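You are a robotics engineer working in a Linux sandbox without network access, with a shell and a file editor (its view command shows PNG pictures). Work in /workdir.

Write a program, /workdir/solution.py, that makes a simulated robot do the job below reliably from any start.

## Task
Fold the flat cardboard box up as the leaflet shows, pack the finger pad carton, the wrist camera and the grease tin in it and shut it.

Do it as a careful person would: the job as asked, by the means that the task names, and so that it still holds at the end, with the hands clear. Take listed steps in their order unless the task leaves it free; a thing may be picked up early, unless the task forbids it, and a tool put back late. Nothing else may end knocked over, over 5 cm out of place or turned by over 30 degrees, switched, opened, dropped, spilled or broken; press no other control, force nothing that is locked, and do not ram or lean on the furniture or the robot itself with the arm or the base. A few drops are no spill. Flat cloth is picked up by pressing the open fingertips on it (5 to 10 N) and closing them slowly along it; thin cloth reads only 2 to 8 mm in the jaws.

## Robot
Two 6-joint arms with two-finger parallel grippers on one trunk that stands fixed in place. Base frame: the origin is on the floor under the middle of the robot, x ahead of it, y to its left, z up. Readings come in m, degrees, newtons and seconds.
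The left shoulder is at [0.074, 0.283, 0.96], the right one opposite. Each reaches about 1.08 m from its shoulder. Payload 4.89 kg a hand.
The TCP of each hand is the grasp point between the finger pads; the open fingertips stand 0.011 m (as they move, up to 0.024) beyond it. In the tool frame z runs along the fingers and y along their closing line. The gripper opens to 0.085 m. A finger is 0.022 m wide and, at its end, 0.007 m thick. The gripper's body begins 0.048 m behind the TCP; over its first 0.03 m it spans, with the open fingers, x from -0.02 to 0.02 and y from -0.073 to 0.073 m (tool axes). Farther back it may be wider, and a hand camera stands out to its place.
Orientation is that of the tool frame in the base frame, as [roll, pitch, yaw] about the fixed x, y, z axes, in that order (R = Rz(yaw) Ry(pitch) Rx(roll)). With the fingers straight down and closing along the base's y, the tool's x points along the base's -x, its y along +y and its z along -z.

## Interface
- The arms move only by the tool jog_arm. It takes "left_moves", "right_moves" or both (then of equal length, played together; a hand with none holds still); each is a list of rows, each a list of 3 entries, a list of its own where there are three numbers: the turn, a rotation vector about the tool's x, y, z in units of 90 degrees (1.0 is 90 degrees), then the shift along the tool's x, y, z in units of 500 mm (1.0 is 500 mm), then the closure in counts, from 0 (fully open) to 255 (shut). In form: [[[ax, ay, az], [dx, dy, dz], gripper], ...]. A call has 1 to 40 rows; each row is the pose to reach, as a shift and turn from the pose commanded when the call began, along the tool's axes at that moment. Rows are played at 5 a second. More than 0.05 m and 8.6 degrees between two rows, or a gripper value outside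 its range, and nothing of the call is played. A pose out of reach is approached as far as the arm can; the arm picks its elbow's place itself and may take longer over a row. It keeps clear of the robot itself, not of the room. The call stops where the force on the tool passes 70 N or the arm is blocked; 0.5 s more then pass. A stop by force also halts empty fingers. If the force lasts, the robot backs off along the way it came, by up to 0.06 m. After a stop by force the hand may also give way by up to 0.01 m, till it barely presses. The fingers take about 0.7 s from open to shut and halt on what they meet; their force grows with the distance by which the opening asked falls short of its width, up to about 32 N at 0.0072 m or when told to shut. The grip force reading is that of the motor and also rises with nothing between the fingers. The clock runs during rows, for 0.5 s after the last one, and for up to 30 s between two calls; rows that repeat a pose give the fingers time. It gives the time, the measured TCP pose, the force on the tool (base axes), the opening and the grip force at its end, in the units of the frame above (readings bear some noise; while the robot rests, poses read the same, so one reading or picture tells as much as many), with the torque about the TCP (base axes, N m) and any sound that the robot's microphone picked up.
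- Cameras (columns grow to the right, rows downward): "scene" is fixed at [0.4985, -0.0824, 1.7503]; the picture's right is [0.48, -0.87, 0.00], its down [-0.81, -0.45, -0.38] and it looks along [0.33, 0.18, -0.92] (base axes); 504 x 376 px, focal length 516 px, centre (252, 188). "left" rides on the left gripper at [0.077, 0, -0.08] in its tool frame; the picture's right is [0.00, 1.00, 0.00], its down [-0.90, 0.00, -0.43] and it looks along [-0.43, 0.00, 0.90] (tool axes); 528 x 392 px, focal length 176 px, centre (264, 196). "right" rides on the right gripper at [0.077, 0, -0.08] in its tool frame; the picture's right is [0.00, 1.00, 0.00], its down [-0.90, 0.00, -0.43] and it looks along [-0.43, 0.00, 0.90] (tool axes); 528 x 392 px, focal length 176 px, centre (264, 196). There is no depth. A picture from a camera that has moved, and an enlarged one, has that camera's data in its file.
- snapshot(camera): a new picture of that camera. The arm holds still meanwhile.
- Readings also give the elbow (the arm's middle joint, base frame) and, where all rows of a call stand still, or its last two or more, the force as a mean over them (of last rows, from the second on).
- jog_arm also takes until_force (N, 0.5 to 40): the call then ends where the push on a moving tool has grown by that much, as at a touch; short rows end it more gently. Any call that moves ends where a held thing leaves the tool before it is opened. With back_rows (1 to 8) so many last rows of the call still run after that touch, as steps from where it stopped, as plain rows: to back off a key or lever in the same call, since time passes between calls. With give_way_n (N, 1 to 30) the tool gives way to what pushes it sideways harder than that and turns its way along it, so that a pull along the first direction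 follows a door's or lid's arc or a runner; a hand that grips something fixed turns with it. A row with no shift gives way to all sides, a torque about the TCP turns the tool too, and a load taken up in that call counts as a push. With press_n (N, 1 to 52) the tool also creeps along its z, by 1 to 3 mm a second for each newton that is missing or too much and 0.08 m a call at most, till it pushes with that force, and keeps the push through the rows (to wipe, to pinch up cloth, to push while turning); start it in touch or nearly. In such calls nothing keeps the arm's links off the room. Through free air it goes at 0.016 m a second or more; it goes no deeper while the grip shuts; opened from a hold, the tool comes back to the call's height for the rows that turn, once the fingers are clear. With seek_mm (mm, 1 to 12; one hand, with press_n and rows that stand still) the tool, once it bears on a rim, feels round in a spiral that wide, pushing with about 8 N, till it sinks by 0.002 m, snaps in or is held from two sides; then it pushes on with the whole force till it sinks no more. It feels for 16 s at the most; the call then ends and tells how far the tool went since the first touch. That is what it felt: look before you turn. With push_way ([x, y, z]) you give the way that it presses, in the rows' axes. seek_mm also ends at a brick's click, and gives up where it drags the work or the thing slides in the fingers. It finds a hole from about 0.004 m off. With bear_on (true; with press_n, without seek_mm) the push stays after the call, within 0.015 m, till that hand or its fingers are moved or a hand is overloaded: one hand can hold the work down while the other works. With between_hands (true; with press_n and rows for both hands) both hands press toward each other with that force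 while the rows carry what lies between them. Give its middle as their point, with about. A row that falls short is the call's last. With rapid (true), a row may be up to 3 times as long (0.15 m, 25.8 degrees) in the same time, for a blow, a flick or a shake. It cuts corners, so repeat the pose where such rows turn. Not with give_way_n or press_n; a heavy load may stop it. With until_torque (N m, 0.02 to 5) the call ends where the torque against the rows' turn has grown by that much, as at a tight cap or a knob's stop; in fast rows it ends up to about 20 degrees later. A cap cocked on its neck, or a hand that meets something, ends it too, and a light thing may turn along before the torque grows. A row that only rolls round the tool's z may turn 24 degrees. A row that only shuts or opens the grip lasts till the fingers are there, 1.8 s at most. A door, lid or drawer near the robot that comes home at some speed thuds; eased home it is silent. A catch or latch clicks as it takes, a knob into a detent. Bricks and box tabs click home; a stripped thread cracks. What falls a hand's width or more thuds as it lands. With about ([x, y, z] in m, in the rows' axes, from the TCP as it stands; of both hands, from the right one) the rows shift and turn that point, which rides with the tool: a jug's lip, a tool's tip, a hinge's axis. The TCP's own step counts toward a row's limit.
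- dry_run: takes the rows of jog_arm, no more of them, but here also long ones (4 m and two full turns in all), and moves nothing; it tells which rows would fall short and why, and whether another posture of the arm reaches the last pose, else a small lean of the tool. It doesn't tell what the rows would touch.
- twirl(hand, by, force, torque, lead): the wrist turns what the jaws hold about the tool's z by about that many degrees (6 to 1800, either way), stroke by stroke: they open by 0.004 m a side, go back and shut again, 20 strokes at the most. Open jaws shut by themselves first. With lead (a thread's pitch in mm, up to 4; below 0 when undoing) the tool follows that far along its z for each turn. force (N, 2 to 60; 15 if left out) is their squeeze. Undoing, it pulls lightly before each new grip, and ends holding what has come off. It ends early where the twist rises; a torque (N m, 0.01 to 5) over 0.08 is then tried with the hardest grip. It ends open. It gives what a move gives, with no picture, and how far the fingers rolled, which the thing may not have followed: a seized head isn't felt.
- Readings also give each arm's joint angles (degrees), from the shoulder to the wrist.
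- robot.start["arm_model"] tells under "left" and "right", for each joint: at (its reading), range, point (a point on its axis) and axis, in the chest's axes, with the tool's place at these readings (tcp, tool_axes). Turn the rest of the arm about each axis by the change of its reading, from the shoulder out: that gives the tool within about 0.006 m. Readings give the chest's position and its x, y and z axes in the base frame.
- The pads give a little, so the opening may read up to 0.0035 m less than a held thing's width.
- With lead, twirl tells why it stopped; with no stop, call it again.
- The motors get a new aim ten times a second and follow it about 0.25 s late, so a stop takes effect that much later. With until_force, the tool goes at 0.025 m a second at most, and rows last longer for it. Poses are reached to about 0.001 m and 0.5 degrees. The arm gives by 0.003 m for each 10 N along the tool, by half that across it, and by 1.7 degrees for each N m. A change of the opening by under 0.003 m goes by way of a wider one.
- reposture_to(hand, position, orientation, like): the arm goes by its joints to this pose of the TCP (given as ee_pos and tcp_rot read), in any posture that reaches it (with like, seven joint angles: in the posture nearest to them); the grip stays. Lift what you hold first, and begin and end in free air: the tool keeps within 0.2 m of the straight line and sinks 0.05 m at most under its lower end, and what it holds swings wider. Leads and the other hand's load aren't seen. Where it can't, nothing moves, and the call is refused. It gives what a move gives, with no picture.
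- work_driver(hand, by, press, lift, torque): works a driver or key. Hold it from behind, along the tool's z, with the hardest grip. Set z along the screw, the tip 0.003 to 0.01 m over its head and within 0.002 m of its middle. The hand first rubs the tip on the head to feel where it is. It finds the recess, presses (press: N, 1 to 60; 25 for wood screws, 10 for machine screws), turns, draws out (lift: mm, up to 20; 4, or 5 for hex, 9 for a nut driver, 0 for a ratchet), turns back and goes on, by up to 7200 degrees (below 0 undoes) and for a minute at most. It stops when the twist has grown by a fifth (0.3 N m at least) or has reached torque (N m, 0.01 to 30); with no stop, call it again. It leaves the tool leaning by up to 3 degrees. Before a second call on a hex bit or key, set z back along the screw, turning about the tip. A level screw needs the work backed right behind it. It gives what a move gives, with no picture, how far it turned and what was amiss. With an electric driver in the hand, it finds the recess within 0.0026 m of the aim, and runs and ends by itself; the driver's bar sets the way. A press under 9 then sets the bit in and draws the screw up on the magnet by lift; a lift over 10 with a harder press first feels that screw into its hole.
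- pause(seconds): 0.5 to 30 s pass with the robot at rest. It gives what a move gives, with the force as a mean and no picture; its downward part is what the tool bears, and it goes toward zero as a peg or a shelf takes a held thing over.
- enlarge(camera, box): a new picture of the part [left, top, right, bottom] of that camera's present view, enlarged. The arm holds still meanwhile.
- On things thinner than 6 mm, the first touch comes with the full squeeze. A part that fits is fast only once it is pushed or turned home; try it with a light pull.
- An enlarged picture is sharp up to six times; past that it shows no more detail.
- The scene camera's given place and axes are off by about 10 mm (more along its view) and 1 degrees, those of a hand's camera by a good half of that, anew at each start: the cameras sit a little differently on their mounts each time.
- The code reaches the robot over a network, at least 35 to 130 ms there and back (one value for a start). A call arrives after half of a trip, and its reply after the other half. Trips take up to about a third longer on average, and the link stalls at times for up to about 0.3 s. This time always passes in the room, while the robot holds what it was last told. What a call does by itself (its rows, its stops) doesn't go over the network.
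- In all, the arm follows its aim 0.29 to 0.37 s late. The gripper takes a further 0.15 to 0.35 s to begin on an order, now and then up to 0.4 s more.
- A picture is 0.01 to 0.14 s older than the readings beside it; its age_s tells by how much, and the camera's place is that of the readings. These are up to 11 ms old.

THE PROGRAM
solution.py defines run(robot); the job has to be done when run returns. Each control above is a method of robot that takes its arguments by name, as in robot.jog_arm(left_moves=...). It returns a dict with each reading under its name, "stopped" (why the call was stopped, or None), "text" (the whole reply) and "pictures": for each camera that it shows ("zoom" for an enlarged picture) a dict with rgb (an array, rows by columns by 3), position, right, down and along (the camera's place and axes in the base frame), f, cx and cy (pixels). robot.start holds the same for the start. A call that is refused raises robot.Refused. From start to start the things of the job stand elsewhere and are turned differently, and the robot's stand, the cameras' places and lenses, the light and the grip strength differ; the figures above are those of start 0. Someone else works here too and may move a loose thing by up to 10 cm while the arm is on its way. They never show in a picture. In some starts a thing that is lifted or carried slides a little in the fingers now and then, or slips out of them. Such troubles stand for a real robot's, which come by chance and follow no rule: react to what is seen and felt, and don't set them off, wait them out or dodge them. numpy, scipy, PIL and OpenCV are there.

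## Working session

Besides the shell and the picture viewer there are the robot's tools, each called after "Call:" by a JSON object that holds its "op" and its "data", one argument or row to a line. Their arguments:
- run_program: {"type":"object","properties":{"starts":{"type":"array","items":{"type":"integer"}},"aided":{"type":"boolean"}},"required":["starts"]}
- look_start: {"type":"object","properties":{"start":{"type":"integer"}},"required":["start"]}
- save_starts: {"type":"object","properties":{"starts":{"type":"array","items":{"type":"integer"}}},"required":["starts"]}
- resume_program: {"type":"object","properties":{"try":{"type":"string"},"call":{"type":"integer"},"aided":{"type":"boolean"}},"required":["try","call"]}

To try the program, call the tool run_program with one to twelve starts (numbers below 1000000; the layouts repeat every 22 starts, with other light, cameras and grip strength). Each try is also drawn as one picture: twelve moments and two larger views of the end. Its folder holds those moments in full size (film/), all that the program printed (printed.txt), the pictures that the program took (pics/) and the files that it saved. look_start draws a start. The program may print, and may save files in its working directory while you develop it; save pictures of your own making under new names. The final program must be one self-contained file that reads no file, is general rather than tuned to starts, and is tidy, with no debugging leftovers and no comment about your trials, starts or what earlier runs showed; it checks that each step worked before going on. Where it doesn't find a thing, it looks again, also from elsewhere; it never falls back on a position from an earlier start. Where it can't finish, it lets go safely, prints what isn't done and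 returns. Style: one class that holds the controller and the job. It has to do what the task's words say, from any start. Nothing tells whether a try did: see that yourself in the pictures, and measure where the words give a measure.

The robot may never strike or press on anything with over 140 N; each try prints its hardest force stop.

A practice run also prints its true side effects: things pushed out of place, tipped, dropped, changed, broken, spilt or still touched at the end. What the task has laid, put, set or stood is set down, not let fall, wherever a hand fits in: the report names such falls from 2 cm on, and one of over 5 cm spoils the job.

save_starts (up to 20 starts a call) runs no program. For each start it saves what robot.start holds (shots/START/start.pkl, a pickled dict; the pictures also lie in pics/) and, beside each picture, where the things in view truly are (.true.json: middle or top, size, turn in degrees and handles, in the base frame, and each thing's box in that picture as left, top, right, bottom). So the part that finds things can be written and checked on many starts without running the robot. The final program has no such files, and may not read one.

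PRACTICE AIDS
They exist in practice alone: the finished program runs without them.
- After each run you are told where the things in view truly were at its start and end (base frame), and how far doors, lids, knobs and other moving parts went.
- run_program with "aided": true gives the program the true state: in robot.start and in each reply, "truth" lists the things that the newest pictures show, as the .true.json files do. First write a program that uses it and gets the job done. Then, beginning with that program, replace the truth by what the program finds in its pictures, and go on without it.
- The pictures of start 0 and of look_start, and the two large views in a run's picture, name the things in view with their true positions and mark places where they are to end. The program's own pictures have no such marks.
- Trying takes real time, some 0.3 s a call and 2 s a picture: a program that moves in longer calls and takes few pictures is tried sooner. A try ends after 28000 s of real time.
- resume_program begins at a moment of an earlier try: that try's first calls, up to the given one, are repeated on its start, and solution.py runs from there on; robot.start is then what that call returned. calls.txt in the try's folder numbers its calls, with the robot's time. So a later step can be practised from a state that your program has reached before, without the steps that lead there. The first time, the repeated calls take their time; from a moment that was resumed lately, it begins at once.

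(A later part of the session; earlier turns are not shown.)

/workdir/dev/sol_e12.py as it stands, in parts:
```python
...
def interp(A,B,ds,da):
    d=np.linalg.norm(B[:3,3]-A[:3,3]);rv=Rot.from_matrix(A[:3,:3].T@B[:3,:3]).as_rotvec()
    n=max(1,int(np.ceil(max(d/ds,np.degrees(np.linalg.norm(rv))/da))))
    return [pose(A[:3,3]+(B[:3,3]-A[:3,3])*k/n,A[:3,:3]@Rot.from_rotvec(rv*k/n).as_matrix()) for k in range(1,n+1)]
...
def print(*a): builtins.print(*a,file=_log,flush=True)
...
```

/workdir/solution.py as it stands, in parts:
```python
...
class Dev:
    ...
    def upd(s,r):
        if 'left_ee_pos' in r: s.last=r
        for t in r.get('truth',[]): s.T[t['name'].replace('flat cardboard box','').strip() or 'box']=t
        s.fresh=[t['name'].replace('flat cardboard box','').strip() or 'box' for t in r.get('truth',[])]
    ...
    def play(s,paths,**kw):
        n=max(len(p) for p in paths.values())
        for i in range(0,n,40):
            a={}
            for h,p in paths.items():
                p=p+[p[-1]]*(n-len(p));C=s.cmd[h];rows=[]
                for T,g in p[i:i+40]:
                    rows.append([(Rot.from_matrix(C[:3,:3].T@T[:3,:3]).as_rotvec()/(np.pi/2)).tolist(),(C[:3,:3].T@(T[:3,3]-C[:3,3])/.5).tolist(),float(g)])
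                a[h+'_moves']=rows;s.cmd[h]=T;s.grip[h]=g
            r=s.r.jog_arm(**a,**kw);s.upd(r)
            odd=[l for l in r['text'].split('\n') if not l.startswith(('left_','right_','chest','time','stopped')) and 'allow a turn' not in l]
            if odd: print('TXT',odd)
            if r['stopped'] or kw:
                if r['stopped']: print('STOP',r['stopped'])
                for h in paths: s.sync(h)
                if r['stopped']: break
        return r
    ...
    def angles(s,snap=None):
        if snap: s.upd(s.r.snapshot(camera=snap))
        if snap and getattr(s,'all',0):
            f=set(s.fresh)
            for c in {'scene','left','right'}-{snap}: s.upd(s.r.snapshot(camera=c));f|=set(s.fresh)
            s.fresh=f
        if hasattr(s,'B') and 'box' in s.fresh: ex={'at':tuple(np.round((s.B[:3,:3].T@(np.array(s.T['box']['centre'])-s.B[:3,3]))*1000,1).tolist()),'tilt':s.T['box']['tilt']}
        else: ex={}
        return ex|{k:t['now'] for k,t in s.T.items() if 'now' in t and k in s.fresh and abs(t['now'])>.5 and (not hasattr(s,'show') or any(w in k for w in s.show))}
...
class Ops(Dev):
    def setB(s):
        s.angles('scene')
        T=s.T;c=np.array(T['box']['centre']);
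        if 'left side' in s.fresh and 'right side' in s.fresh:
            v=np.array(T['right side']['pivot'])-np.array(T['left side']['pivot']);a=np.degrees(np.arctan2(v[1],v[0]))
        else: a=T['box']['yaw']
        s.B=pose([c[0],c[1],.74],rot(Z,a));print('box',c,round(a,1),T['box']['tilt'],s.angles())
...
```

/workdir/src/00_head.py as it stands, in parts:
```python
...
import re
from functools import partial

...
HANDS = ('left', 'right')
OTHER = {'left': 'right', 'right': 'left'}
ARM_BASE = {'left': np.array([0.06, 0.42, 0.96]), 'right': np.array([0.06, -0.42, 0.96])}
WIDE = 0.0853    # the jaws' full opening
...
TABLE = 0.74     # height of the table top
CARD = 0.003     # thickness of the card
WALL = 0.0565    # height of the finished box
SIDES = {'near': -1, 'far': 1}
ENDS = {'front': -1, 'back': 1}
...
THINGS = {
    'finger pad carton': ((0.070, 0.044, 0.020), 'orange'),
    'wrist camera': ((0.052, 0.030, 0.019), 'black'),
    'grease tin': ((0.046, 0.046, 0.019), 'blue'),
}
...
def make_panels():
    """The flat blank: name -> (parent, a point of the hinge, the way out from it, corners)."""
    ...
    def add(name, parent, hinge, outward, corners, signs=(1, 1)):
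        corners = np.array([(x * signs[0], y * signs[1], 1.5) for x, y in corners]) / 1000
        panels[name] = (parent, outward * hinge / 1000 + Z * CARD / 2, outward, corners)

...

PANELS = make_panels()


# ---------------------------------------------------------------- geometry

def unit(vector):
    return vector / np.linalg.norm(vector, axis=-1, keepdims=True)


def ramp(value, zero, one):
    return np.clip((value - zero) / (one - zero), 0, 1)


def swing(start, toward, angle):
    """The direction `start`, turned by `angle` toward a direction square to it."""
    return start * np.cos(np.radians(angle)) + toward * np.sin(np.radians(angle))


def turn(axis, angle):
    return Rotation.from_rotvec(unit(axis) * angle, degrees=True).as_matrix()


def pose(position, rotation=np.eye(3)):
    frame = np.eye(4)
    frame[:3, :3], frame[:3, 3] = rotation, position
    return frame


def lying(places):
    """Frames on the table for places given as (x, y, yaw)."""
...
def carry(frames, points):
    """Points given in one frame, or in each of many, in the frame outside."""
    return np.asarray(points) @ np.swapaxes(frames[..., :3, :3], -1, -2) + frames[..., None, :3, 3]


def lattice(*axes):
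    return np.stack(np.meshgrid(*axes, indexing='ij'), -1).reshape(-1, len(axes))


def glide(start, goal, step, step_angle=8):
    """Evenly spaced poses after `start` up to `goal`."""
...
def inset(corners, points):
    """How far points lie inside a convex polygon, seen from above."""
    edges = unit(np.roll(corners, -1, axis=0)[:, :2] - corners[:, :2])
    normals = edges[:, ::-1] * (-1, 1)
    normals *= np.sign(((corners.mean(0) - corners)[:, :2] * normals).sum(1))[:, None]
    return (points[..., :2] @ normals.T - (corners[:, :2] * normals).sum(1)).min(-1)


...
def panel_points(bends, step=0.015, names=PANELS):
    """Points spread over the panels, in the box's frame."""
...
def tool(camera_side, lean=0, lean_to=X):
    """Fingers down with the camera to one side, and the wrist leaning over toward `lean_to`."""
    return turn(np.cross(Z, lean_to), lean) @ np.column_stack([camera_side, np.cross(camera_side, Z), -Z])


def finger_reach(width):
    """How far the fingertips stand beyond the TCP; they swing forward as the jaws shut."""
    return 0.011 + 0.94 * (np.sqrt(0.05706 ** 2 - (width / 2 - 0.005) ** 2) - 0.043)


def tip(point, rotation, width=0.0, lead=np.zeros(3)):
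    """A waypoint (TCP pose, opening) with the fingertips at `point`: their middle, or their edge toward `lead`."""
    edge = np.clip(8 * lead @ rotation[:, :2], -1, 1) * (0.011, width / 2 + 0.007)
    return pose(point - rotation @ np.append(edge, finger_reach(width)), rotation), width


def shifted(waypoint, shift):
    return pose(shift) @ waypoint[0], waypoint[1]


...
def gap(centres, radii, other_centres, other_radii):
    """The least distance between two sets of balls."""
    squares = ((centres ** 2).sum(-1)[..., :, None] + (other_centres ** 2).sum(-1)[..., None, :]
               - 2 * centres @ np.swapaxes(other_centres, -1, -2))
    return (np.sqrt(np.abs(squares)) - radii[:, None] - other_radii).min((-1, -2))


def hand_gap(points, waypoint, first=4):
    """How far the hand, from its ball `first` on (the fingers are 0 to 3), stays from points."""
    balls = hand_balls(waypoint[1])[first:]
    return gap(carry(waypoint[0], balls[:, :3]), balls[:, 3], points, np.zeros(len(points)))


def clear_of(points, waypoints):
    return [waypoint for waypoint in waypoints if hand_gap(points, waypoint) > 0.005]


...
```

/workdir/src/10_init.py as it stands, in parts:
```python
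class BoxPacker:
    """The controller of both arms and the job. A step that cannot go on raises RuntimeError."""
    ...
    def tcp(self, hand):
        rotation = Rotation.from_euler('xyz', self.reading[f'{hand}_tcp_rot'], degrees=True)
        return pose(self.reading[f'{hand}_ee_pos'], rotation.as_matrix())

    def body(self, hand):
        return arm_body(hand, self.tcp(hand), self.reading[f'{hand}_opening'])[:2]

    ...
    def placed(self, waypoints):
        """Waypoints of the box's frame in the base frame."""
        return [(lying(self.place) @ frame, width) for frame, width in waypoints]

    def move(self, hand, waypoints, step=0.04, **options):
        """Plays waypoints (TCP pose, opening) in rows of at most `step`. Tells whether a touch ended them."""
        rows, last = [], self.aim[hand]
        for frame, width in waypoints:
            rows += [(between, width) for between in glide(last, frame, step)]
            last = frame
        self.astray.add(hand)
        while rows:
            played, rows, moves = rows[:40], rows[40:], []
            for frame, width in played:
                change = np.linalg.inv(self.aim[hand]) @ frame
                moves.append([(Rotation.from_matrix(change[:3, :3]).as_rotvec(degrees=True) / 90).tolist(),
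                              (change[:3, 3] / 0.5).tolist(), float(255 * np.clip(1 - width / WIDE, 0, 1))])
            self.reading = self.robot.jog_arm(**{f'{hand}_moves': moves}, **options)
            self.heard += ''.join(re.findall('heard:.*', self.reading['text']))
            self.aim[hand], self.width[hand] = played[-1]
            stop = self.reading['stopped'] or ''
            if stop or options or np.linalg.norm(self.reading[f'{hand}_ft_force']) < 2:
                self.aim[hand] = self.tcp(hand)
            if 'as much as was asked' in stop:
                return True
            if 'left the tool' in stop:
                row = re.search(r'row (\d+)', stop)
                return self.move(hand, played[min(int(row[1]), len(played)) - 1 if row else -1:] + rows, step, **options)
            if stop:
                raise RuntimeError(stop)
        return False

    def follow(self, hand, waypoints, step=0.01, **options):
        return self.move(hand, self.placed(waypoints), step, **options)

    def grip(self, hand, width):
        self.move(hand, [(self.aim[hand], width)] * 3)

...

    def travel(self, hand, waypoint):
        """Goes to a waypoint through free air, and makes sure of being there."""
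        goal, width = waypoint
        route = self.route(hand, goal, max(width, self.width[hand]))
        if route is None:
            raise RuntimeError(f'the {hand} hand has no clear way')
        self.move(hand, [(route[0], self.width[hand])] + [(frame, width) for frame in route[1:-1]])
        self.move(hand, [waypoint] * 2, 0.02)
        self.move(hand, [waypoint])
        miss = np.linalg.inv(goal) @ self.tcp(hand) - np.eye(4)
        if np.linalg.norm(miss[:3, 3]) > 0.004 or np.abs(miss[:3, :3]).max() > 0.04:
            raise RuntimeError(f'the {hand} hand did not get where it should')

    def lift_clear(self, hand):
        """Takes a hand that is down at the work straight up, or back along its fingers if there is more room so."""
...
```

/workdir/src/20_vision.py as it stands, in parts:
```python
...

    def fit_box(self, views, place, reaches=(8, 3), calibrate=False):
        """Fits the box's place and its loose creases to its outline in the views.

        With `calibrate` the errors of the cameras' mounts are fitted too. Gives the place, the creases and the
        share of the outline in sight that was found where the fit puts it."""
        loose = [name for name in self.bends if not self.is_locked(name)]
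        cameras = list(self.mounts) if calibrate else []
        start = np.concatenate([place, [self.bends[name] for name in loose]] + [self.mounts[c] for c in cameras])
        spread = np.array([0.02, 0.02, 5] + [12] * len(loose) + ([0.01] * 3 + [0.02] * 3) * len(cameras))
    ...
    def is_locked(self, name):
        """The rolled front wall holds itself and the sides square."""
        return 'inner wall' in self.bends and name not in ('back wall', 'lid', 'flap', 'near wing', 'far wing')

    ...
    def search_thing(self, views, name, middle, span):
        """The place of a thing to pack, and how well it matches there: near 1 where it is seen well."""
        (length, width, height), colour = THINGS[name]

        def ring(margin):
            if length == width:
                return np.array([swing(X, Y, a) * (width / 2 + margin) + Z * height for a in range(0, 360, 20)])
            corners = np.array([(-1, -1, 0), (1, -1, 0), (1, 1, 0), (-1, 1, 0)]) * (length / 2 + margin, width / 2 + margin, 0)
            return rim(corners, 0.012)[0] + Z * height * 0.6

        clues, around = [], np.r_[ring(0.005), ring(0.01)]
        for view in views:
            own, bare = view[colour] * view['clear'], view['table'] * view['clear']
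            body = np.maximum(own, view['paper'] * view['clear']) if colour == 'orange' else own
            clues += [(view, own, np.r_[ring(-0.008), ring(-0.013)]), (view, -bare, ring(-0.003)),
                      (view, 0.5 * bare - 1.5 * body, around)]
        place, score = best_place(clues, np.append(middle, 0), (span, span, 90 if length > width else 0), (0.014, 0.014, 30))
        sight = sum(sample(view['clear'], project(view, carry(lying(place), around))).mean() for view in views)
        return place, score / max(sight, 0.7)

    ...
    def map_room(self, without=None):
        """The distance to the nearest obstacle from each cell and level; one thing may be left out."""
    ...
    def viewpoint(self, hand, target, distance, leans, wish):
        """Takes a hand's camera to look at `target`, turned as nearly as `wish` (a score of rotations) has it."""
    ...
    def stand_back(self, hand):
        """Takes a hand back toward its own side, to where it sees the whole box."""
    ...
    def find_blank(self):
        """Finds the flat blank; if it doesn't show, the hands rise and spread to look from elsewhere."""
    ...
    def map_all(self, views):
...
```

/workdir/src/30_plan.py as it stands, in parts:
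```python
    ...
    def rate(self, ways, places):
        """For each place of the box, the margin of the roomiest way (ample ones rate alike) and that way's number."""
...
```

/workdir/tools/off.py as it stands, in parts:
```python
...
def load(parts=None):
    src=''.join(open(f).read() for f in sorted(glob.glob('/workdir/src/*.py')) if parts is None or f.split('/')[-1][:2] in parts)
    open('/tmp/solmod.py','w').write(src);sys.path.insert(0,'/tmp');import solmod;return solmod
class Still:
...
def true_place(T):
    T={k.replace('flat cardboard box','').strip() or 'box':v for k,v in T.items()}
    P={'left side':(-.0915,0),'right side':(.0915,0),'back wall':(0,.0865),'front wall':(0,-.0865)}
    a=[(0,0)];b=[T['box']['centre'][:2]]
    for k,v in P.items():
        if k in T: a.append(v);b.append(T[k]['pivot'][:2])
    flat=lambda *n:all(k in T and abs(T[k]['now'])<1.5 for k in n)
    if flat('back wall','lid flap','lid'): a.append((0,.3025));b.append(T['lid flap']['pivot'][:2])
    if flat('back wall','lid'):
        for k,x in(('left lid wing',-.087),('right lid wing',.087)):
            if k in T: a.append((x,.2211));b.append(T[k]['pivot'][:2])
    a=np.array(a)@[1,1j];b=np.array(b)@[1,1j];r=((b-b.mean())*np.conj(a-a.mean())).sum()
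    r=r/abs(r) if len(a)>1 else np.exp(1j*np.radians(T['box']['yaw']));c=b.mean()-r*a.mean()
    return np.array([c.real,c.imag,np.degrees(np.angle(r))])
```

```bash
cd /workdir; cat > src/40_job.py <<'E'
    # ------------------------------------------------------------ folding

    @staticmethod
    def holds(point, away, *states):
        """Poses for holding the box down at a point, leaning `away`, clear of the card in all its `states`."""
        points = np.concatenate([panel_points(bends) for bends in states])
        leans = [(lean, turn(Z, angle) @ away) for lean in (15, 28) for angle in (0, 45, -45, 90, -90)]
        return clear_of(points, [tip(np.append(point, CARD), tool(turn(Z, angle) @ way, lean, way))
                                 for angle in (0, 90, -90) for lean, way in leans])

    def crease_step(self, name, before, along, hold_at, farthest, rest):
        """Lifts a flat panel by its edge and bends it to `farthest`, from where it springs back to `rest`."""
        _, hinge, outward, corners = PANELS[name]
        length = ((corners - hinge) @ outward).max()
        holds = self.holds(hold_at, -outward, before, {**before, name: 90}, {**before, name: farthest})
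        ways = []
        for side in (outward, -outward):
            edge = Edge(hinge + along, outward, length, tool(side))
            sweep = sweep_path(edge, farthest)
            keys = [at_edge(edge, 0.013), sweep[len(sweep) // 4], sweep[len(sweep) // 2 + 3]]
            ways += [(partial(self.crease, hand, hold, edge, sweep, name, rest),
                      [{hand: keys, OTHER[hand]: [hold], 'on table': [np.append(hold_at, 0)]}])
                     for hold in holds for hand in HANDS]
        return f'folding the {name}', ways

    def crease(self, hand, hold, edge, sweep, name, rest):
        self.hold(OTHER[hand], hold, 40)
        if self.bends.get(name, 0) < 15:
            self.lift_edge(hand, edge, 56)
        else:
            self.travel(hand, *self.placed(sweep[:1]))
        self.bends[name] = 24
        self.follow(hand, sweep)
        self.check_crease(name, rest, rest - 22)

    def check_crease(self, name, expected, least):
        self.bends[name] = expected
        self.look([name])
        if self.bends[name] < least:
            raise RuntimeError(f'the {name} rests at only {self.bends[name]:.0f} degrees')

    def lift_edge(self, hand, edge, angle):
        """Pushes a fingertip against the edge of a flat panel, and carries it up by friction."""
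        self.travel(hand, *self.placed([at_edge(edge, 0.008, height=0.035)]))
        self.look_closely()
        self.follow(hand, [at_edge(edge, 0.008, height=0.005)] * 2)
        height, bite = -0.0004, 0.005
        if self.follow(hand, [at_edge(edge, 0.008, height=-0.0015)], 0.002, until_force=3):
            height = self.tcp(hand)[2, 3] - finger_reach(0) - TABLE - 0.0006
            if height > 0.0012:
                raise RuntimeError('the finger came down on the card')
        self.follow(hand, [at_edge(edge, -bite, height=height)], 0.003)
        lack = 10 - self.force(hand) @ edge.outward
        if lack > 1.5:
            bite += min(lack / 2700, 0.004)
            self.follow(hand, [at_edge(edge, -bite, height=height)], 0.003)
        self.follow(hand, [at_edge(edge, -bite, a, height) for a in np.linspace(0, angle, 30)[1:]])
        caught = self.force(hand) @ edge.outward > 2.5
        self.follow(hand, [at_edge(edge, 0.013, height=(edge.length - bite) * np.sin(np.radians(angle)))], 0.008)
        if not caught:
            raise RuntimeError('the edge slipped off the finger')

    def ear_step(self, side, end, before):
        """Turns an ear in, round the end of its upright side."""
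        name, sx, sy = f'{side} {end} ear', SIDES[side], ENDS[end]
        holds = self.holds((0, -sy * 0.05), -sy * Y, before, {**before, name: 150})
        ways = []
        for lean, camera in itertools.product((10, 20), (sy * Y, sx * X, -sx * X, -sy * Y)):
            path = ear_path(sx, sy, tool(camera, lean, sy * Y))
            ways += [(partial(self.fold_ear, hand, hold, path, name), [{hand: path[:37:12], OTHER[hand]: [hold]}])
                     for hold in holds for hand in HANDS]
        return f'folding the {name}', ways

    def fold_ear(self, hand, hold, path, name):
        self.hold(OTHER[hand], hold, 25)
        self.travel(hand, *self.placed([shifted(path[0], 0.06 * Z)]))
        self.look_closely()
        if self.follow(hand, path[:1], 0.01, until_force=5):
            raise RuntimeError('the finger came down on the ear')
        self.follow(hand, path[1:], 0.02)
        self.check_crease(name, 85, 55)

    def square_step(self, side, before):
        """Pushes a side upright again that has leant out while its ears were turned in."""
        name, outward = f'{side} side', SIDES[side] * X
        ways = []
        for way, camera in itertools.product((-Y, Y), (outward, -outward)):
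            path = [tip(outward * x + 0.035 * (way + Z), tool(camera, 12, way), lead=-outward) for x in (0.128, 0.091, 0.125)]
            ways += [(partial(self.square, hand, hold, path, name), [{hand: path[:2], OTHER[hand]: [hold]}])
                     for hold in self.holds((-0.02 * outward - 0.01 * way)[:2], -unit(outward + way), before) for hand in HANDS]
        return f'squaring the {name}', ways

    def square(self, hand, hold, path, name):
        if self.bends[name] < 73:
            self.hold(OTHER[hand], hold, 30)
            self.travel(hand, *self.placed([shifted(path[0], 0.04 * Z)]))
            self.look_closely()
            self.follow(hand, path, 0.005)
            self.check_crease(name, 78, 66)

    def front_step(self, before):
        """Raises the front wall, rolls its inner half over the ears and presses its tabs into the floor's slots."""
        holds = self.holds((0, 0.04), Y, before)
        ways = []
        for sx, camera in itertools.product((-1, 1), (-Y, Y)):
            edge = Edge(-0.143 * Y + CARD / 2 * Z, -Y, 0.0535, tool(camera))
            roll = roll_path(sx)
            pinch = tip((sx * 0.05, -0.0833, 0.02), tool(sx * X, 12, sx * X), 0.011)
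            lean_to = unit(15 * Y - 12 * sx * X)
            for lean, press_camera in itertools.product((19, 28), (Y, -sx * X)):
                press = tip((-sx * 0.045, -0.081, WALL), tool(press_camera, lean, lean_to))
                ways += [(partial(self.roll_front, hand, hold, edge, roll, pinch, press),
                          [{hand: [at_edge(edge, 0.013), roll[0], roll[30], roll[-12], roll[-1]], OTHER[hand]: [hold]},
                           {hand: [pinch], OTHER[hand]: [press]}])
                         for hold in holds for hand in HANDS]
        return 'rolling the front wall', ways

    def roll_front(self, hand, hold, edge, roll, pinch, press):
        other = OTHER[hand]
        self.hold(other, hold, 35)
        if 'front wall' not in self.bends:
            self.lift_edge(hand, edge, 75)
        self.travel(hand, *self.placed(roll[:1]))
        self.follow(hand, roll[1:-5], 0.015)
        for waypoint in roll[-5:]:
            self.follow(hand, [waypoint] * 3)
        self.follow(hand, [(roll[-1][0], 0.03), (pinch[0], 0.03)])
        self.grip(hand, 0.0095)
        self.move(other, [(pose(0.075 * Z) @ self.aim[other], 0.0)], 0.02)
        self.travel(other, *self.placed([shifted(press, 0.018 * Z)]))
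        self.heard = ''
        self.follow(other, [shifted(press, -0.006 * Z)], 0.002, until_force=5)
        for force in (20, 30, 38, 46):
            if self.heard.count('click') < 2:
                self.press(other, force)
        self.move(other, [(pose(0.03 * Z) @ self.aim[other], 0.0)], 0.01)
        self.grip(hand, 0.03)
        if 'click' not in self.heard:
            raise RuntimeError('the tabs did not click into their slots')
        self.bends.update(TRAY)
        self.look()

    def raise_step(self, before):
        """Takes the lid by its flap and swings it up, which creases the back wall."""
        holds = self.holds((0, -0.03), -Y, before)
        ways = []
        for camera in (X, -X):
            path = raise_path(camera)
            ways += [(partial(self.raise_lid, hand, hold, path), [{hand: [path[k] for k in (0, 6, 22, 38)], OTHER[hand]: [hold]}])
                     for hold in holds for hand in HANDS]
        return 'raising the lid', ways

    def raise_lid(self, hand, hold, path):
        self.hold(OTHER[hand], hold, 30)
        self.travel(hand, *self.placed([shifted(path[0], 0.05 * Z)]))
        self.look_closely()
        self.follow(hand, path[:7] + path[6:7] * 4, 0.015)
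        if self.reading[f'{hand}_grip_force'] < 5 or self.reading[f'{hand}_opening'] > 0.012:
            self.grip(hand, 0.05)
            raise RuntimeError('the flap is not between the fingers')
        self.follow(hand, path[7:], 0.02)
        self.grip(hand, 0.05)
        self.move(hand, [(self.aim[hand] @ pose(-0.06 * Z), 0.05)], 0.02)
        self.bends['lid'] = 6
        self.check_crease('back wall', 33, 18)

    # ------------------------------------------------------------ packing

    def pack_step(self, name):
        hand = min(HANDS, key=lambda hand: np.linalg.norm(ARM_BASE[hand] - self.whereabouts(name)))
        keys = [[tip(0.03 * way + 0.005 * Z, tool(side), 0.05) for way in (X, -X, Y, -Y)] for side in (-X, Y, -Y, X)]
        return f'packing the {name}', [(partial(self.pack, name), [{hand: waypoints}]) for waypoints in keys]

    def whereabouts(self, name):
        """Where a thing lies or, if that isn't known, the part of the table beyond the box's front."""
        place = self.things.get(name)
        return carry(lying(self.place), [-0.35 * Y])[0] if place is None else lying(place)[:3, 3]

    def hunt(self, name):
        """Looks for a thing from above several parts of the table, till it is found."""
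        first = self.whereabouts(name)
        along = unit(self.table[1] - self.table[0])
        for target in (first, first - 0.2 * along, first + 0.15 * along, first - 0.4 * along):
            hand = min(HANDS, key=lambda hand: np.linalg.norm(ARM_BASE[hand] - target))
            if self.viewpoint(hand, target, 0.33, (0, 15, 30), lambda rotations: -rotations[:, 2, 2]):
                place, quality = self.search_thing([self.photograph(hand), self.photograph('scene')], name, target[:2], 0.3)
                self.stand_back(hand)
                if quality > 0.6:
                    self.things[name] = place
                    return
        raise RuntimeError(f'the {name} is not to be found')

    def plan_carry(self, name):
        """The hand, the grasp (in the thing's frame) and the drop (in the box's frame) for packing a thing."""
        (length, width, _), _ = THINGS[name]
        frame, box = lying(self.things[name]), panel_points(self.bends, 0.008)
        around = carry(np.linalg.inv(frame) @ lying(self.place), box)
        self.map_room(without=name)
        options = []
        for hand, heading, lean in itertools.product(HANDS, range(0, 360, 15 if length == width else 90), range(-48, 49, 8)):
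            span, across = (length, width) if heading % 180 else (width, length)
            grasp = grasp_pose(swing(X, Y, heading), lean, span), min(span + 0.024, WIDE)
            margin = self.margin(hand, frame @ np.array([grasp[0], grasp[0] @ pose(-0.07 * Z)]), grasp[1])[0].min()
            if margin > -0.008:
                margin = min(margin, hand_gap(around, grasp, 0), 0.008)
                options.append((100 * margin - abs(lean) / 100 - 8 * (span - width), hand, grasp, lean, span, across))
        for _, hand, grasp, lean, span, across in sorted(options, key=lambda option: -option[0])[:25]:
            drop = self.plan_drop(hand, lean, span, across, box)
            if drop and hand_gap(around, grasp, 0) > -0.006:
                return (hand, grasp, span) + drop
        raise RuntimeError(f'there is no way to take the {name} and set it in the box')

    def plan_drop(self, hand, lean, span, across, box):
        """A free spot of the floor, as far into a corner as the fingers fit: the waypoint and the thing's extent."""
        taken = [lattice(*np.linspace(low, high, 7).T, [0.012, 0.022]) for low, high in self.packed.values()]
        obstacles = np.concatenate([box[box[:, 2] > 0.01]] + taken)
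        best, best_score = None, -np.inf
        for side in (X, -X, Y, -Y):
            half = (abs(side) * across + abs(np.cross(side, Z)) * span)[:2] / 2
            for spot in lattice(np.arange(-0.048, 0.049, 0.008), np.arange(-0.044, 0.053, 0.008)):
                low, high = spot - half, spot + half
                if (low < FLOOR_ROOM[0]).any() or (high > FLOOR_ROOM[1]).any() or any(
                        np.maximum(low - other[1], other[0] - high).max() < 0.006 for other in self.packed.values()):
                    continue
                drop = pose(np.append(spot, CARD)) @ grasp_pose(side, lean, span), span + 0.009
                room = hand_gap(obstacles, drop, 0)
                score = abs(spot).sum() + 10 * min(room, 0.001)
                if room > -0.005 and score > best_score and self.margin(
                        hand, lying(self.place) @ np.array([drop[0], pose(0.085 * Z) @ drop[0]]), drop[1])[0].min() > 0:
                    best, best_score = (drop, (low, high)), score
        return best

    def pack(self, name):
        """Picks a thing up, sets it down in the box and looks that it lies there."""
        if self.things[name] is None:
            self.hunt(name)
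        for _ in range(4):
            hand, grasp, span, drop, extent = self.plan_carry(name)
            planned = self.things[name]
            self.travel(hand, (lying(planned) @ grasp[0] @ pose(-0.07 * Z), grasp[1]))
            place, quality = self.search_thing([self.photograph(hand)], name, planned[:2], 0.13)
            if quality < 0.6:
                self.things[name] = None
                raise RuntimeError(f'the {name} is not where it was')
            place[2] = planned[2] + (place[2] - planned[2] + 90) % 180 - 90 if name != 'grease tin' else planned[2]
            self.things[name] = place
            if np.abs((place - planned) / (0.012, 0.012, 12)).max() < 1:
                break
        frame = lying(self.things[name]) @ pose(Z * CARD * self.is_inside(self.things[name])) @ grasp[0]
        self.move(hand, [(frame @ pose(-0.04 * Z), grasp[1])], 0.01)
        if self.move(hand, [(frame, grasp[1])], 0.005, until_force=6):
            raise RuntimeError(f'the fingers came down on the {name}')
        self.grip(hand, 0.0)
        self.check_held(hand, name, grasp[1])
        self.move(hand, [(pose(0.02 * Z) @ frame, 0.0)], 0.008)
        self.check_held(hand, name, grasp[1])
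        self.things[name] = None
        self.travel(hand, *self.placed([(pose(0.075 * Z) @ drop[0], 0.0)]), held=span)
        self.check_held(hand, name, grasp[1])
        self.look_closely()
        self.follow(hand, [(pose(0.02 * Z) @ drop[0], 0.0)], 0.01, until_force=5)
        self.follow(hand, [(pose(-0.004 * Z) @ drop[0], 0.0)], 0.002, until_force=3)
        self.check_held(hand, name, drop[1])
        self.grip(hand, self.reading[f'{hand}_opening'] + 0.01)
        self.move(hand, [(pose(0.085 * Z) @ self.aim[hand], self.width[hand])], 0.015)
        self.grip(hand, WIDE)
        middle = carry(lying(self.place), [np.append(np.mean(extent, axis=0), 0)])[0, :2]
        place, quality = self.search_thing([self.photograph(hand)], name, middle, 0.03)
        if quality < 0.45 or not self.is_inside(place):
            raise RuntimeError(f'the {name} does not show in the box')
        self.packed[name] = extent
        del self.things[name]
        self.look()

    def is_inside(self, place):
        return inset(PANELS['floor'][3], carry(np.linalg.inv(lying(self.place)), [lying(place)[:3, 3]]))[0] > 0.015

    def check_held(self, hand, name, width):
        if self.reading[f'{hand}_opening'] < 0.012:
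            self.grip(hand, width)
            raise RuntimeError(f'the {name} is not between the fingers')

    # ------------------------------------------------------------ shutting

    def shut_step(self):
        """One hand swings the lid over and backs the box; the other tucks the flap in and presses the lid home."""
        ways = []
        for front_camera, camera, lean in itertools.product((-Y, -X, X), (X, -X), (35, 45)):
            swing_up, bring_over, lower = shut_paths(camera)
            hold = tip((0, -0.083, WALL), tool(front_camera, lean, -Y))
            tuck = partial(tip, rotation=tool(front_camera, 15, -Y), lead=Y)
            ways += [(partial(self.shut, hand, hold, tuck, swing_up, bring_over, lower),
                      [{hand: swing_up[::14] + bring_over[13::12], OTHER[hand]: [hold]},
                       {hand: [lower[0], lower[-1]], OTHER[hand]: [tuck((0, -0.12, 0.1)), tuck((0, -0.055, 0.06))]}])
                     for hand in HANDS]
        return 'shutting the lid', ways

    def shut(self, hand, hold, tuck, swing_up, bring_over, lower):
        other = OTHER[hand]
        self.hold(other, hold, 10)
        self.travel(hand, *self.placed([shifted(swing_up[0], 0.02 * Y + 0.1 * Z)]))
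        self.look_closely()
        self.follow(hand, [shifted(swing_up[0], 0.02 * Y)] + swing_up + bring_over, 0.02)
        self.follow(other, [shifted(hold, 0.008 * Z), shifted(hold, 0.02 * Z - 0.06 * Y)])
        self.follow(hand, lower[:1], 0.003)
        self.follow(other, [tuck((0, -0.125, 0.06)), tuck((0, -0.115, 0.035))])
        self.follow(other, [tuck((0, -0.089, 0.035))], 0.004)
        self.follow(other, [tuck((0, -0.125, 0.045)), tuck((0, -0.12, 0.1))])
        self.follow(other, [tuck((0, y, z)) for y, z in ((-0.095, 0.088), (-0.086, 0.076), (-0.072, 0.062))], 0.004)
        self.follow(hand, lower[1:])
        self.follow(other, [tuck((0, y, z)) for y, z in ((-0.09, 0.064), (-0.09, 0.1), (-0.055, 0.1))])
        caught = self.follow(other, [tuck((0, -0.058, WALL + 0.003))], 0.003, until_force=20)
        self.move(hand, [(self.aim[hand] @ pose(-0.05 * Z), WIDE)], 0.01)
        self.bends.update(SHUT)
        self.look(['lid'])
        if caught or self.bends['back wall'] + self.bends['lid'] < 174:
            raise RuntimeError('the lid is not down')

    # ------------------------------------------------------------ the job

    def steps(self):
        steps, bends = [], {}
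        for side, sx in SIDES.items():
            steps.append(self.crease_step(f'{side} side', bends, 0 * Y, (-sx * 0.035, 0), 150, 78))
            bends = {**bends, f'{side} side': 78}
        for end, side in itertools.product(ENDS, SIDES):
            steps.append(self.ear_step(side, end, bends))
            bends = {**bends, f'{side} {end} ear': 85}
        steps += [self.square_step(side, bends) for side in SIDES] + [self.front_step(bends)]
        bends = {**bends, **TRAY}
        for side, sx in SIDES.items():
            steps.append(self.crease_step(f'{side} wing', bends, 0.237 * Y, (-sx * 0.03, 0.225), 176, 91))
            bends = {**bends, f'{side} wing': 91}
        steps.append(self.crease_step('flap', bends, 0 * X, (0, 0.21), 116, 59))
        steps.append(self.raise_step({**bends, 'flap': 59}))
        return steps + [self.pack_step(name) for name in THINGS] + [self.shut_step()]

    def attempt(self, steps):
        """Does the first of the steps; after a mishap it looks anew and tries again."""
        # With things in it the box is not slid any more, so by then there must be room for all that remains.
        needed = len(steps) if len(steps) <= len(THINGS) + 2 else 1
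        for tries_left in range(3, -1, -1):
            try:
                if self.astray:
                    self.look()
                return self.make_room(steps, needed)()
            except (RuntimeError, self.robot.Refused) as error:
                if not tries_left:
                    raise
                print(f'{steps[0][0]}: {error}; trying again')
                self.astray.update(HANDS)

    def run(self):
        steps = [('finding the box', None)]
        try:
            self.survey()
            steps = self.steps()
            while steps:
                self.attempt(steps)
                steps.pop(0)
            print('The box is folded, packed and shut.')
        except (RuntimeError, self.robot.Refused) as error:
            print(f'Stopped: {error}. Not done: ' + ', '.join(name for name, _ in steps))
            for hand in HANDS:
                self.lift_clear(hand)


def run(robot):
    BoxPacker(robot).run()
E
cat > src/05_paths.py <<'E'
# ---------------------------------------------------------------- the fingers' paths, in the box's frame

# The free edge of a panel: a point of its hinge, the way out, how far out it lies, and the tool's rotation there.
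Edge = namedtuple('Edge', 'hinge outward length rotation')


def at_edge(edge, beyond, angle=0, height=0.0):
    """The fingertip so far beyond a panel's edge, with the panel lifted by `angle`."""
    point = edge.hinge * (1, 1, 0) + (edge.length + beyond) * swing(edge.outward, Z, angle) + height * Z
    return tip(point, edge.rotation, lead=-edge.outward)


def sweep_path(edge, farthest):
    """Gets behind a lifted panel, lays it over to `farthest` and lets it come back."""
    def behind(angle):
        radius = edge.length - 0.011
        point = edge.hinge - CARD / 2 * swing(edge.outward, Z, angle + 90)
        if angle < 90:
            point = point + edge.length * swing(edge.outward, Z, angle) - np.interp(angle, [45, 90], [0.015, 0.011]) * Z
        else:
            point = point + radius * swing(edge.outward, Z, angle)
        return tip(point, edge.rotation, lead=-edge.outward)

    path = [behind(angle) for angle in np.r_[np.linspace(24, farthest, 36), np.linspace(farthest, farthest / 2.3, 12)]]
    return [shifted(path[0], 0.012 * edge.outward)] + path + [shifted(path[-1], 0.015 * edge.outward + 0.02 * Z)]


def ear_path(sx, sy, rotation):
    """Walks a finger round an ear's hinge from outside till the ear lies along its side, and lets it come back."""
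    def behind(angle, distance=0.0):
        along, face = swing(sy * Y, -sx * X, angle), swing(sy * Y, -sx * X, angle + 90)
        distance += CARD / 2 + abs(face @ rotation[:, :2]) @ (0.011, 0.007)
        return tip(np.array([sx * 0.0915, sy * 0.0832, 0.016]) + 0.04 * along - distance * face, rotation)

    return [behind(-45, 0.008)] + [behind(angle) for angle in np.r_[np.linspace(-45, 170, 36), np.linspace(170, 72, 10)]]


def roll_path(sx):
    """Pushes the front wall up, then opens so that one finger lays the inner wall over, and pinches the two together."""
    x, camera = sx * 0.05, sx * X

    def pushing(angle):
        point = np.array([x, -0.088, CARD / 2 + 0.003 * np.cos(np.radians(angle))]) + 0.086 * swing(-Y, Z, angle)
        return tip(point, tool(camera, 25 - angle / 9, -Y), lead=Y)

    def laying(angle, width):
        point = np.array([x, -0.0835, 0.055]) + 0.038 * swing(Z, Y, angle) - 0.003 * swing(Z, Y, angle + 90)
        rotation = tool(camera, 15 * ramp(angle, 90, 30), -Y)
        return tip(point - rotation @ rotation[1] * 0 - np.sign(rotation[1, 1]) * rotation[:, 1] * (width / 2 + 0.007 * ramp(angle, 100, 80)),
                   rotation, width)

    path = [shifted(pushing(3), -0.025 * Y)] + [pushing(angle) for angle in np.linspace(3, 103, 30)]
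    path += [laying(30 + k, 0.0055 * k) for k in range(9)] + [laying(angle, 0.044) for angle in np.linspace(40, 130, 30)]
    return path + [tip((x, -0.0885 + max(width, 0.0095) / 2, z), tool(camera), width)
                   for width, z in ((0.036, 0.025), (0.028, 0.021), (0.02, 0.018), (0.014, 0.018), (0.008, 0.018))]


def raise_path(camera):
    """Closes on the standing flap, swings its hinge round the back wall's foot past upright, and comes half back."""
    def holding(angle):
        rotation = tool(camera, np.interp(angle, [0, 30, 100], [0, 10, 30]), -Y)
        hinge = PANELS['back wall'][1] + np.interp(angle, [0, 20, 100], [0.216, 0.213, 0.212]) * swing(Y, Z, angle)
        return tip(hinge - 0.016 * rotation[:, 2], rotation, CARD)[0], 0.0

    closing = [tip((0, 0.318 - 0.0155 * t, 0.021), tool(camera), 0.05 - 0.047 * t) for t in np.arange(6) / 6]
    return closing + [holding(angle) for angle in np.r_[np.linspace(0.5, 102, 33), np.linspace(102, 55, 12)]]


def shut_paths(camera):
    """The lid hand's three paths: swinging the lid upright; spreading, so that one finger brings the lid over while
    the other stands behind the back wall; and tipping about that finger, so that the first lowers the lid."""
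    def front_finger(point, lean, width=0.0):
        return tip(point, tool(camera, lean, Y), width, lead=-Y)

    def swinging(angle):
        lean = np.interp(angle, [25, 55], [5, 25])
        overlap = 0.035 * swing(Z, Y, lean) * (1, ramp(angle, 95, 65), 1)
        return front_finger(0.0865 * Y + 0.214 * swing(Y, Z, angle) - overlap, lean)

    def on_lid(opening, radius, lean, width):
        point = np.array([0, 0.0865, 0.0547]) + radius * swing(-Y, Z, opening) + CARD / 2 * swing(Z, Y, opening)
        return front_finger(point, lean, width)

    def backing(lean):
        rotation = tool(camera, lean, Y)
        return tip(np.array([0, 0.0885, 0.04]) - np.sign(rotation[1, 1]) * rotation[:, 1] * 0.0425, rotation, 0.085)

    spreading = [on_lid(86 - 6 * t, 0.125 - 0.051 * t, 25, 0.085 * t) for t in np.linspace(0, 1, 14)]
    pushing = [on_lid(a, np.interp(a, [45, 80], [0.08, 0.074]), np.interp(a, [36, 80], [35, 25]), 0.085) for a in np.linspace(80, 36, 24)]
    return [swinging(a) for a in np.linspace(22, 95, 30)], spreading + pushing, [backing(a) for a in np.linspace(35, 20, 16)]


def grasp_pose(camera_side, lean, span):
    """The TCP's pose for gripping a low thing `span` wide that lies at the origin."""
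    rotation = tool(camera_side, lean, camera_side)
    low = 0.003 + 0.011 * abs(np.sin(np.radians(lean)))
    return tip(0.011 * Z + rotation[:, 2] * (0.011 - low) / np.cos(np.radians(lean)), rotation, span)[0]


E
python - <<'E'
p='/workdir/src/05_paths.py';s=open(p).read();s=s.replace(" - rotation @ rotation[1] * 0","");open(p,'w').write(s)
p='/workdir/src/00_head.py';s=open(p).read()
s=s.replace("from functools","from collections import namedtuple\nfrom functools")
s=s.replace("PANELS = make_panels()\n","""PANELS = make_panels()
TRAY = dict.fromkeys(['front wall', 'wall top', 'inner wall', 'near side', 'far side', 'near front ear', 'far front ear'], 90)
SHUT = dict.fromkeys(['back wall', 'lid', 'flap', 'near wing', 'far wing'], 90)
FLOOR_ROOM = np.array([(-0.074, -0.064), (0.074, 0.072)])  # where things leave the lid's wings and flap free
""")
open(p,'w').write(s)
p='/workdir/src/20_vision.py';s=open(p).read()
s=s.replace("return 'inner wall' in self.bends and name not in ('back wall', 'lid', 'flap', 'near wing', 'far wing')","return self.bends.get('inner wall') == 90 and name not in SHUT")
s=s.replace("view['table'] * view['clear']\n            body","np.maximum(view['table'], view['card']) * view['clear']\n            body")
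open(p,'w').write(s)
p='/workdir/src/10_init.py';s=open(p).read()
s=s.replace("def travel(self, hand, waypoint):","def travel(self, hand, waypoint, held=0.0):").replace("max(width, self.width[hand]))","max(width, self.width[hand], held))")
open(p,'w').write(s)
E
cat > tools/fake.py <<'E'
"kinematic dry run of the whole job on a saved start: checks the planner"
import sys;sys.path.insert(0,'/workdir/tools')
from off import *
from scipy.spatial.transform import Rotation as Rot
S=load();np.set_printoptions(precision=3,suppress=True,linewidth=200)
class Fake(S.BoxPacker):
    def move(s,h,wps,step=.04,**o):
        last=s.aim[h];P=[]
        for f,w in wps: P+=S.glide(last,f,max(step,.02));last=f
        m,balls=s.margin(h,np.array(P),s.width[h]);g=S.gap(*balls,*s.body(S.OTHER[h])).min()
        s.worst=np.minimum(s.worst,[m.min(),g])
        s.aim[h],s.width[h]=wps[-1];s.astray.add(h);r=s.reading=dict(s.reading)
        r[h+'_ee_pos']=last[:3,3];r[h+'_tcp_rot']=Rot.from_matrix(last[:3,:3]).as_euler('xyz',degrees=True);r[h+'_opening']=wps[-1][1];r[h+'_grip_force']=20
        s.heard+='click click';s.n+=1
        return o.get('until_force')==4
    def force(s,h): return s.push
    def lift_edge(s,h,e,a): s.push=10*e.outward;super().lift_edge(h,e,a)
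    def look(s,changed=()):
        for h in sorted(s.astray): s.lift_clear(h)
        for h in sorted(s.astray)*2:
            if h in s.astray and s.stand_back(h): s.astray.remove(h)
        if s.astray: s.log.append('NOSTAND%s'%s.astray)
        s.map_room()
    def look_closely(s): pass
    def check_held(s,*a): pass
    def photograph(s,c): return None if s.room is not None else super().photograph(c)
    def search_thing(s,v,n,m,span):
        if v[0] is not None: return super().search_thing(v,n,m,span)
        return (s.things[n].copy() if s.things[n] is not None else np.append(m,0)),1
    def survey(s): s.map_all(s.find_blank());s.look()
    def slide(s,h,w,t): s.log.append('[slide %s %s]'%(h[0],((t[-1]-t[0])*[100,100,1]).round().astype(int)));super().slide(h,w,t)
    def plan_carry(s,n):
        r=super().plan_carry(n);s.log.append('(%s %d %d %s)'%(r[0][0],np.degrees(np.arccos(-r[1][0][2,2])),r[2]*1e3,(np.mean(r[4],0)*1e3).round().astype(int)));return r
    def make_room(s,steps,needed):
        a=super().make_room(steps,needed);s.log.append(''.join(w[0] for w in steps[0][0].split() if w!='the')+':'+a.args[0][0]+'%d'%(s.rate(steps[0][1],[s.place])[0][0]*1e3));return a
    def attempt(s,steps):
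        s.worst=np.ones(2)
        for k in ('near side','far side'):
            if steps[0][0].startswith('squaring the '+k): s.bends[k]=66
        super().attempt(steps)
        if s.worst[0]<-.004 or s.worst[1]<-.015: s.log.append('!%s'%(s.worst*1e3).round())
if __name__=='__main__':
  for n in map(int,sys.argv[1:]):
    r=Still(n);r.Refused=KeyboardInterrupt;b=Fake(r);b.log=[];b.n=0;b.worst=np.ones(2);t=time.time()
    S.print=lambda m:b.log.append('<'+m[:90]+'>') if 'is folded' not in m else None
    b.run();print(n,' '.join(b.log),b.n,'%ds'%(time.time()-t),flush=True)
E
python tools/fake.py 17
```

```text
17 fns:r18 ffs:l18 fnfe:r18 fffe:l16 fnbe:l18 ffbe:l18 sns:r18 sfs:l18 [slide l [-4  0  0]] rfw:r18 fnw:r18 ffw:l18 ff:r18 rl:l18 pfpc:f18 (r 0 70 [-48  20]) pwc:w18 (r 0 30 [48 36]) pgt:g18 (l 23 46 [ 48 -28]) ![-12.  85.] sl:l18 306 42s
```

```bash
cd /workdir; cat > dev/wrap.py <<'E'


# ---- development wrapper
import builtins, pickle, zlib, base64, time as _time, traceback
np.set_printoptions(precision=1, suppress=True, linewidth=200)
_log = open('log.txt', 'w')
def log(*a): builtins.print(*a, file=_log, flush=True)
def print(*a): log('!!', *a); builtins.print(*a)
def short(k): return k.replace('flat cardboard box', '').strip() or 'box'
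AB = {'left side':'near side','right side':'far side','left front ear':'near front ear','right front ear':'far front ear','left back ear':'near back ear','right back ear':'far back ear','left lid wing':'near wing','right lid wing':'far wing','lid flap':'flap'}
def ab(n): return ''.join(w[0] for w in n.split()) if ' ' in n else n
def true_place(T):
    P={'left side':(-.0915,0),'right side':(.0915,0),'back wall':(0,.0865),'front wall':(0,-.0865)}
    a=[(0,0)];b=[T['box']['centre'][:2]]
    for k,v in P.items():
        if k in T: a.append(v);b.append(T[k]['pivot'][:2])
    flat=lambda *n:all(k in T and abs(T[k]['now'])<1.5 for k in n)
    if flat('back wall','lid') and 'lid flap' in T: a.append((0,.3025));b.append(T['lid flap']['pivot'][:2])
    a=np.array(a)@[1,1j];b=np.array(b)@[1,1j];r=((b-b.mean())*np.conj(a-a.mean())).sum()
    r=r/abs(r) if len(a)>1 else np.exp(1j*np.radians(T['box']['yaw']));c=b.mean()-r*a.mean()
    return np.array([c.real,c.imag,np.degrees(np.angle(r))])
class Spy:
    def __init__(s, r): s.r=r;s.start=r.start;s.Refused=r.Refused;s.n=CALL0;s.T={};s.pics=0
    def __getattr__(s, k):
        def f(**a):
            r=getattr(s.r,k)(**a);s.n+=1
            if k=='snapshot':
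                s.pics+=1
                for t in r.get('truth',[]): s.T[short(t['name'])]=t
            else:
                s.T={}
                odd=[l[:110] for l in r['text'].split('\n') if l and not l.startswith(('left_','right_','chest','time','stopped')) and 'allow a turn' not in l]
                if r['stopped'] and 'was asked' not in r['stopped']: odd.append(r['stopped'][:90])
                if odd: log('   #%d'%s.n,odd)
            return r
        return f
class Dev(BoxPacker):
    shown={}
    def err(s):
        T=s.robot.T
        if 'box' not in T: return ''
        e=s.place-true_place(T);e[2]=(e[2]+180)%360-180
        return np.append(e[:2]@lying(s.place)[:2,:2]*1e3,e[2])
    def truths(s):
        out=[]
        for k,t in s.robot.T.items():
            if 'now' in t and abs(t['now']-s.shown.get(k,0))>1.5:
                s.shown[k]=t['now'];n=AB.get(k,k);out.append('%s=%.0f(%.0f)'%(ab(n),t['now'],s.bends.get(n,0)))
        return ' '.join(out)
    def fit_box(s,*a,**k):
        r=super().fit_box(*a,**k);s.share=r[2]
        if KEEP and k.get('calibrate'): s.dump('cal',a[0])
        return r
    def dump(s,tag,views):
        pickle.dump(dict(views=[{k:(v[k].astype('u1') if k in('raw','clear') else v[k]) for k in('camera','raw','f','centre','given','clear')} for v in views],T=s.robot.T,place=s.place,bends=dict(s.bends),mounts=s.mounts,table=s.table),open('v%04d_%s.pkl'%(s.robot.n,tag),'wb'))
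    def photograph(s,c):
        v=super().photograph(c);v['raw']=v['rgb'].round();return v
    def look(s,changed=()):
        try: super().look(changed)
        finally:
            log('  look #%d %.2f'%(s.robot.n,s.share),s.err(),s.truths(),'ASTRAY' if s.astray else '')
            if KEEP>1: s.dump('look',s.views)
    def look_closely(s):
        p=s.place
        try: super().look_closely()
        finally: log('  close %.2f'%s.share,s.err(),'moved',(s.place-p)*[1e3,1e3,1])
    def survey(s):
        super().survey();log('survey %.2f'%s.share,s.err(),s.place*[1e3,1e3,1],{k:v is not None for k,v in s.things.items()} if any(v is None for v in s.things.values()) else '')
    def hold(s,h,w,f): super().hold(h,w,f);VERB and log('  hold',h,s.force(h))
    def follow(s,h,w,step=.01,**o):
        r=super().follow(h,w,step,**o)
        if VERB>1 or VERB and np.linalg.norm(s.force(h))>3:
            M=np.linalg.inv(lying(s.place))@s.tcp(h);log('   f#%d'%s.robot.n,h[0],(M[:3,3]+M[:3,2]*finger_reach(s.width[h]))*1e3,s.force(h),'T' if r else '')
        return r
    def slide(s,h,w,t):
        log('  slide',h,(t[-1]-t[0])*[1e3,1e3,1]);super().slide(h,w,t);s.slid=t[-1]
    def plan_carry(s,n):
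        r=super().plan_carry(n);t=s.robot.T.get(n)
        log('  carry',r[0],'lean %d span %d'%(np.degrees(np.arccos(-r[1][0][2,2])),r[2]*1e3),np.mean(r[4],0)*1e3,t and (s.things[n]-[*t['centre'][:2],t['yaw']])*[1e3,1e3,1]);return r
    def make_room(s,steps,needed):
        a=super().make_room(steps,needed);log('  way',a.args[0],'%.0f'%(s.rate(steps[0][1],[s.place])[0][0]*1e3));return a
    def attempt(s,steps):
        if steps[0][0]==STOP: raise KeyboardInterrupt
        log('%s #%d t=%.0f'%(steps[0][0],s.robot.n,s.reading['time']))
        st={k:getattr(s,k) for k in('mounts','place','bends','things','packed','table','easel','clutter','width')};st['left']=len(steps)
        open('s%04d.txt'%s.robot.n,'wb').write(base64.b64encode(zlib.compress(pickle.dumps(st))))
        super().attempt(steps)
class Resumed(Dev):
    def survey(s):
        s.st=pickle.loads(zlib.decompress(base64.b64decode(STATE)));s.__dict__.update(s.st);s.map_room()
    def steps(s):
        t=s.things;s.things={**dict.fromkeys(THINGS),**t};r=super().steps()[-s.left:];s.things=t;return r
def run(robot):
    t=_time.time();b=(Resumed if STATE else Dev)(Spy(robot))
    try: b.run()
    except KeyboardInterrupt: pass
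    except Exception: log(traceback.format_exc());raise
    finally: log('end calls %d pics %d time %.0f real %.0f'%(b.robot.n,b.robot.pics,b.reading['time'],_time.time()-t))
E
cat > tools/build.sh <<'E'
# usage: [VERB=1 KEEP=0 STOP=name] build.sh [run call]  |  build.sh final
cd /workdir
if [ "$1" = final ]; then cat src/*.py > solution.py; exit; fi
ST=""; [ -n "$1" ] && ST=$(cat runs/$1*/s$(printf %04d $2).txt)
(cat src/*.py; echo "VERB=${VERB:-0};KEEP=${KEEP:-0};STOP='${STOP:-}';CALL0=${2:-0};STATE='$ST'"; cat dev/wrap.py) > solution.py
python -m py_compile solution.py
E
VERB=1 KEEP=2 sh tools/build.sh
```

```text
(no output)
```

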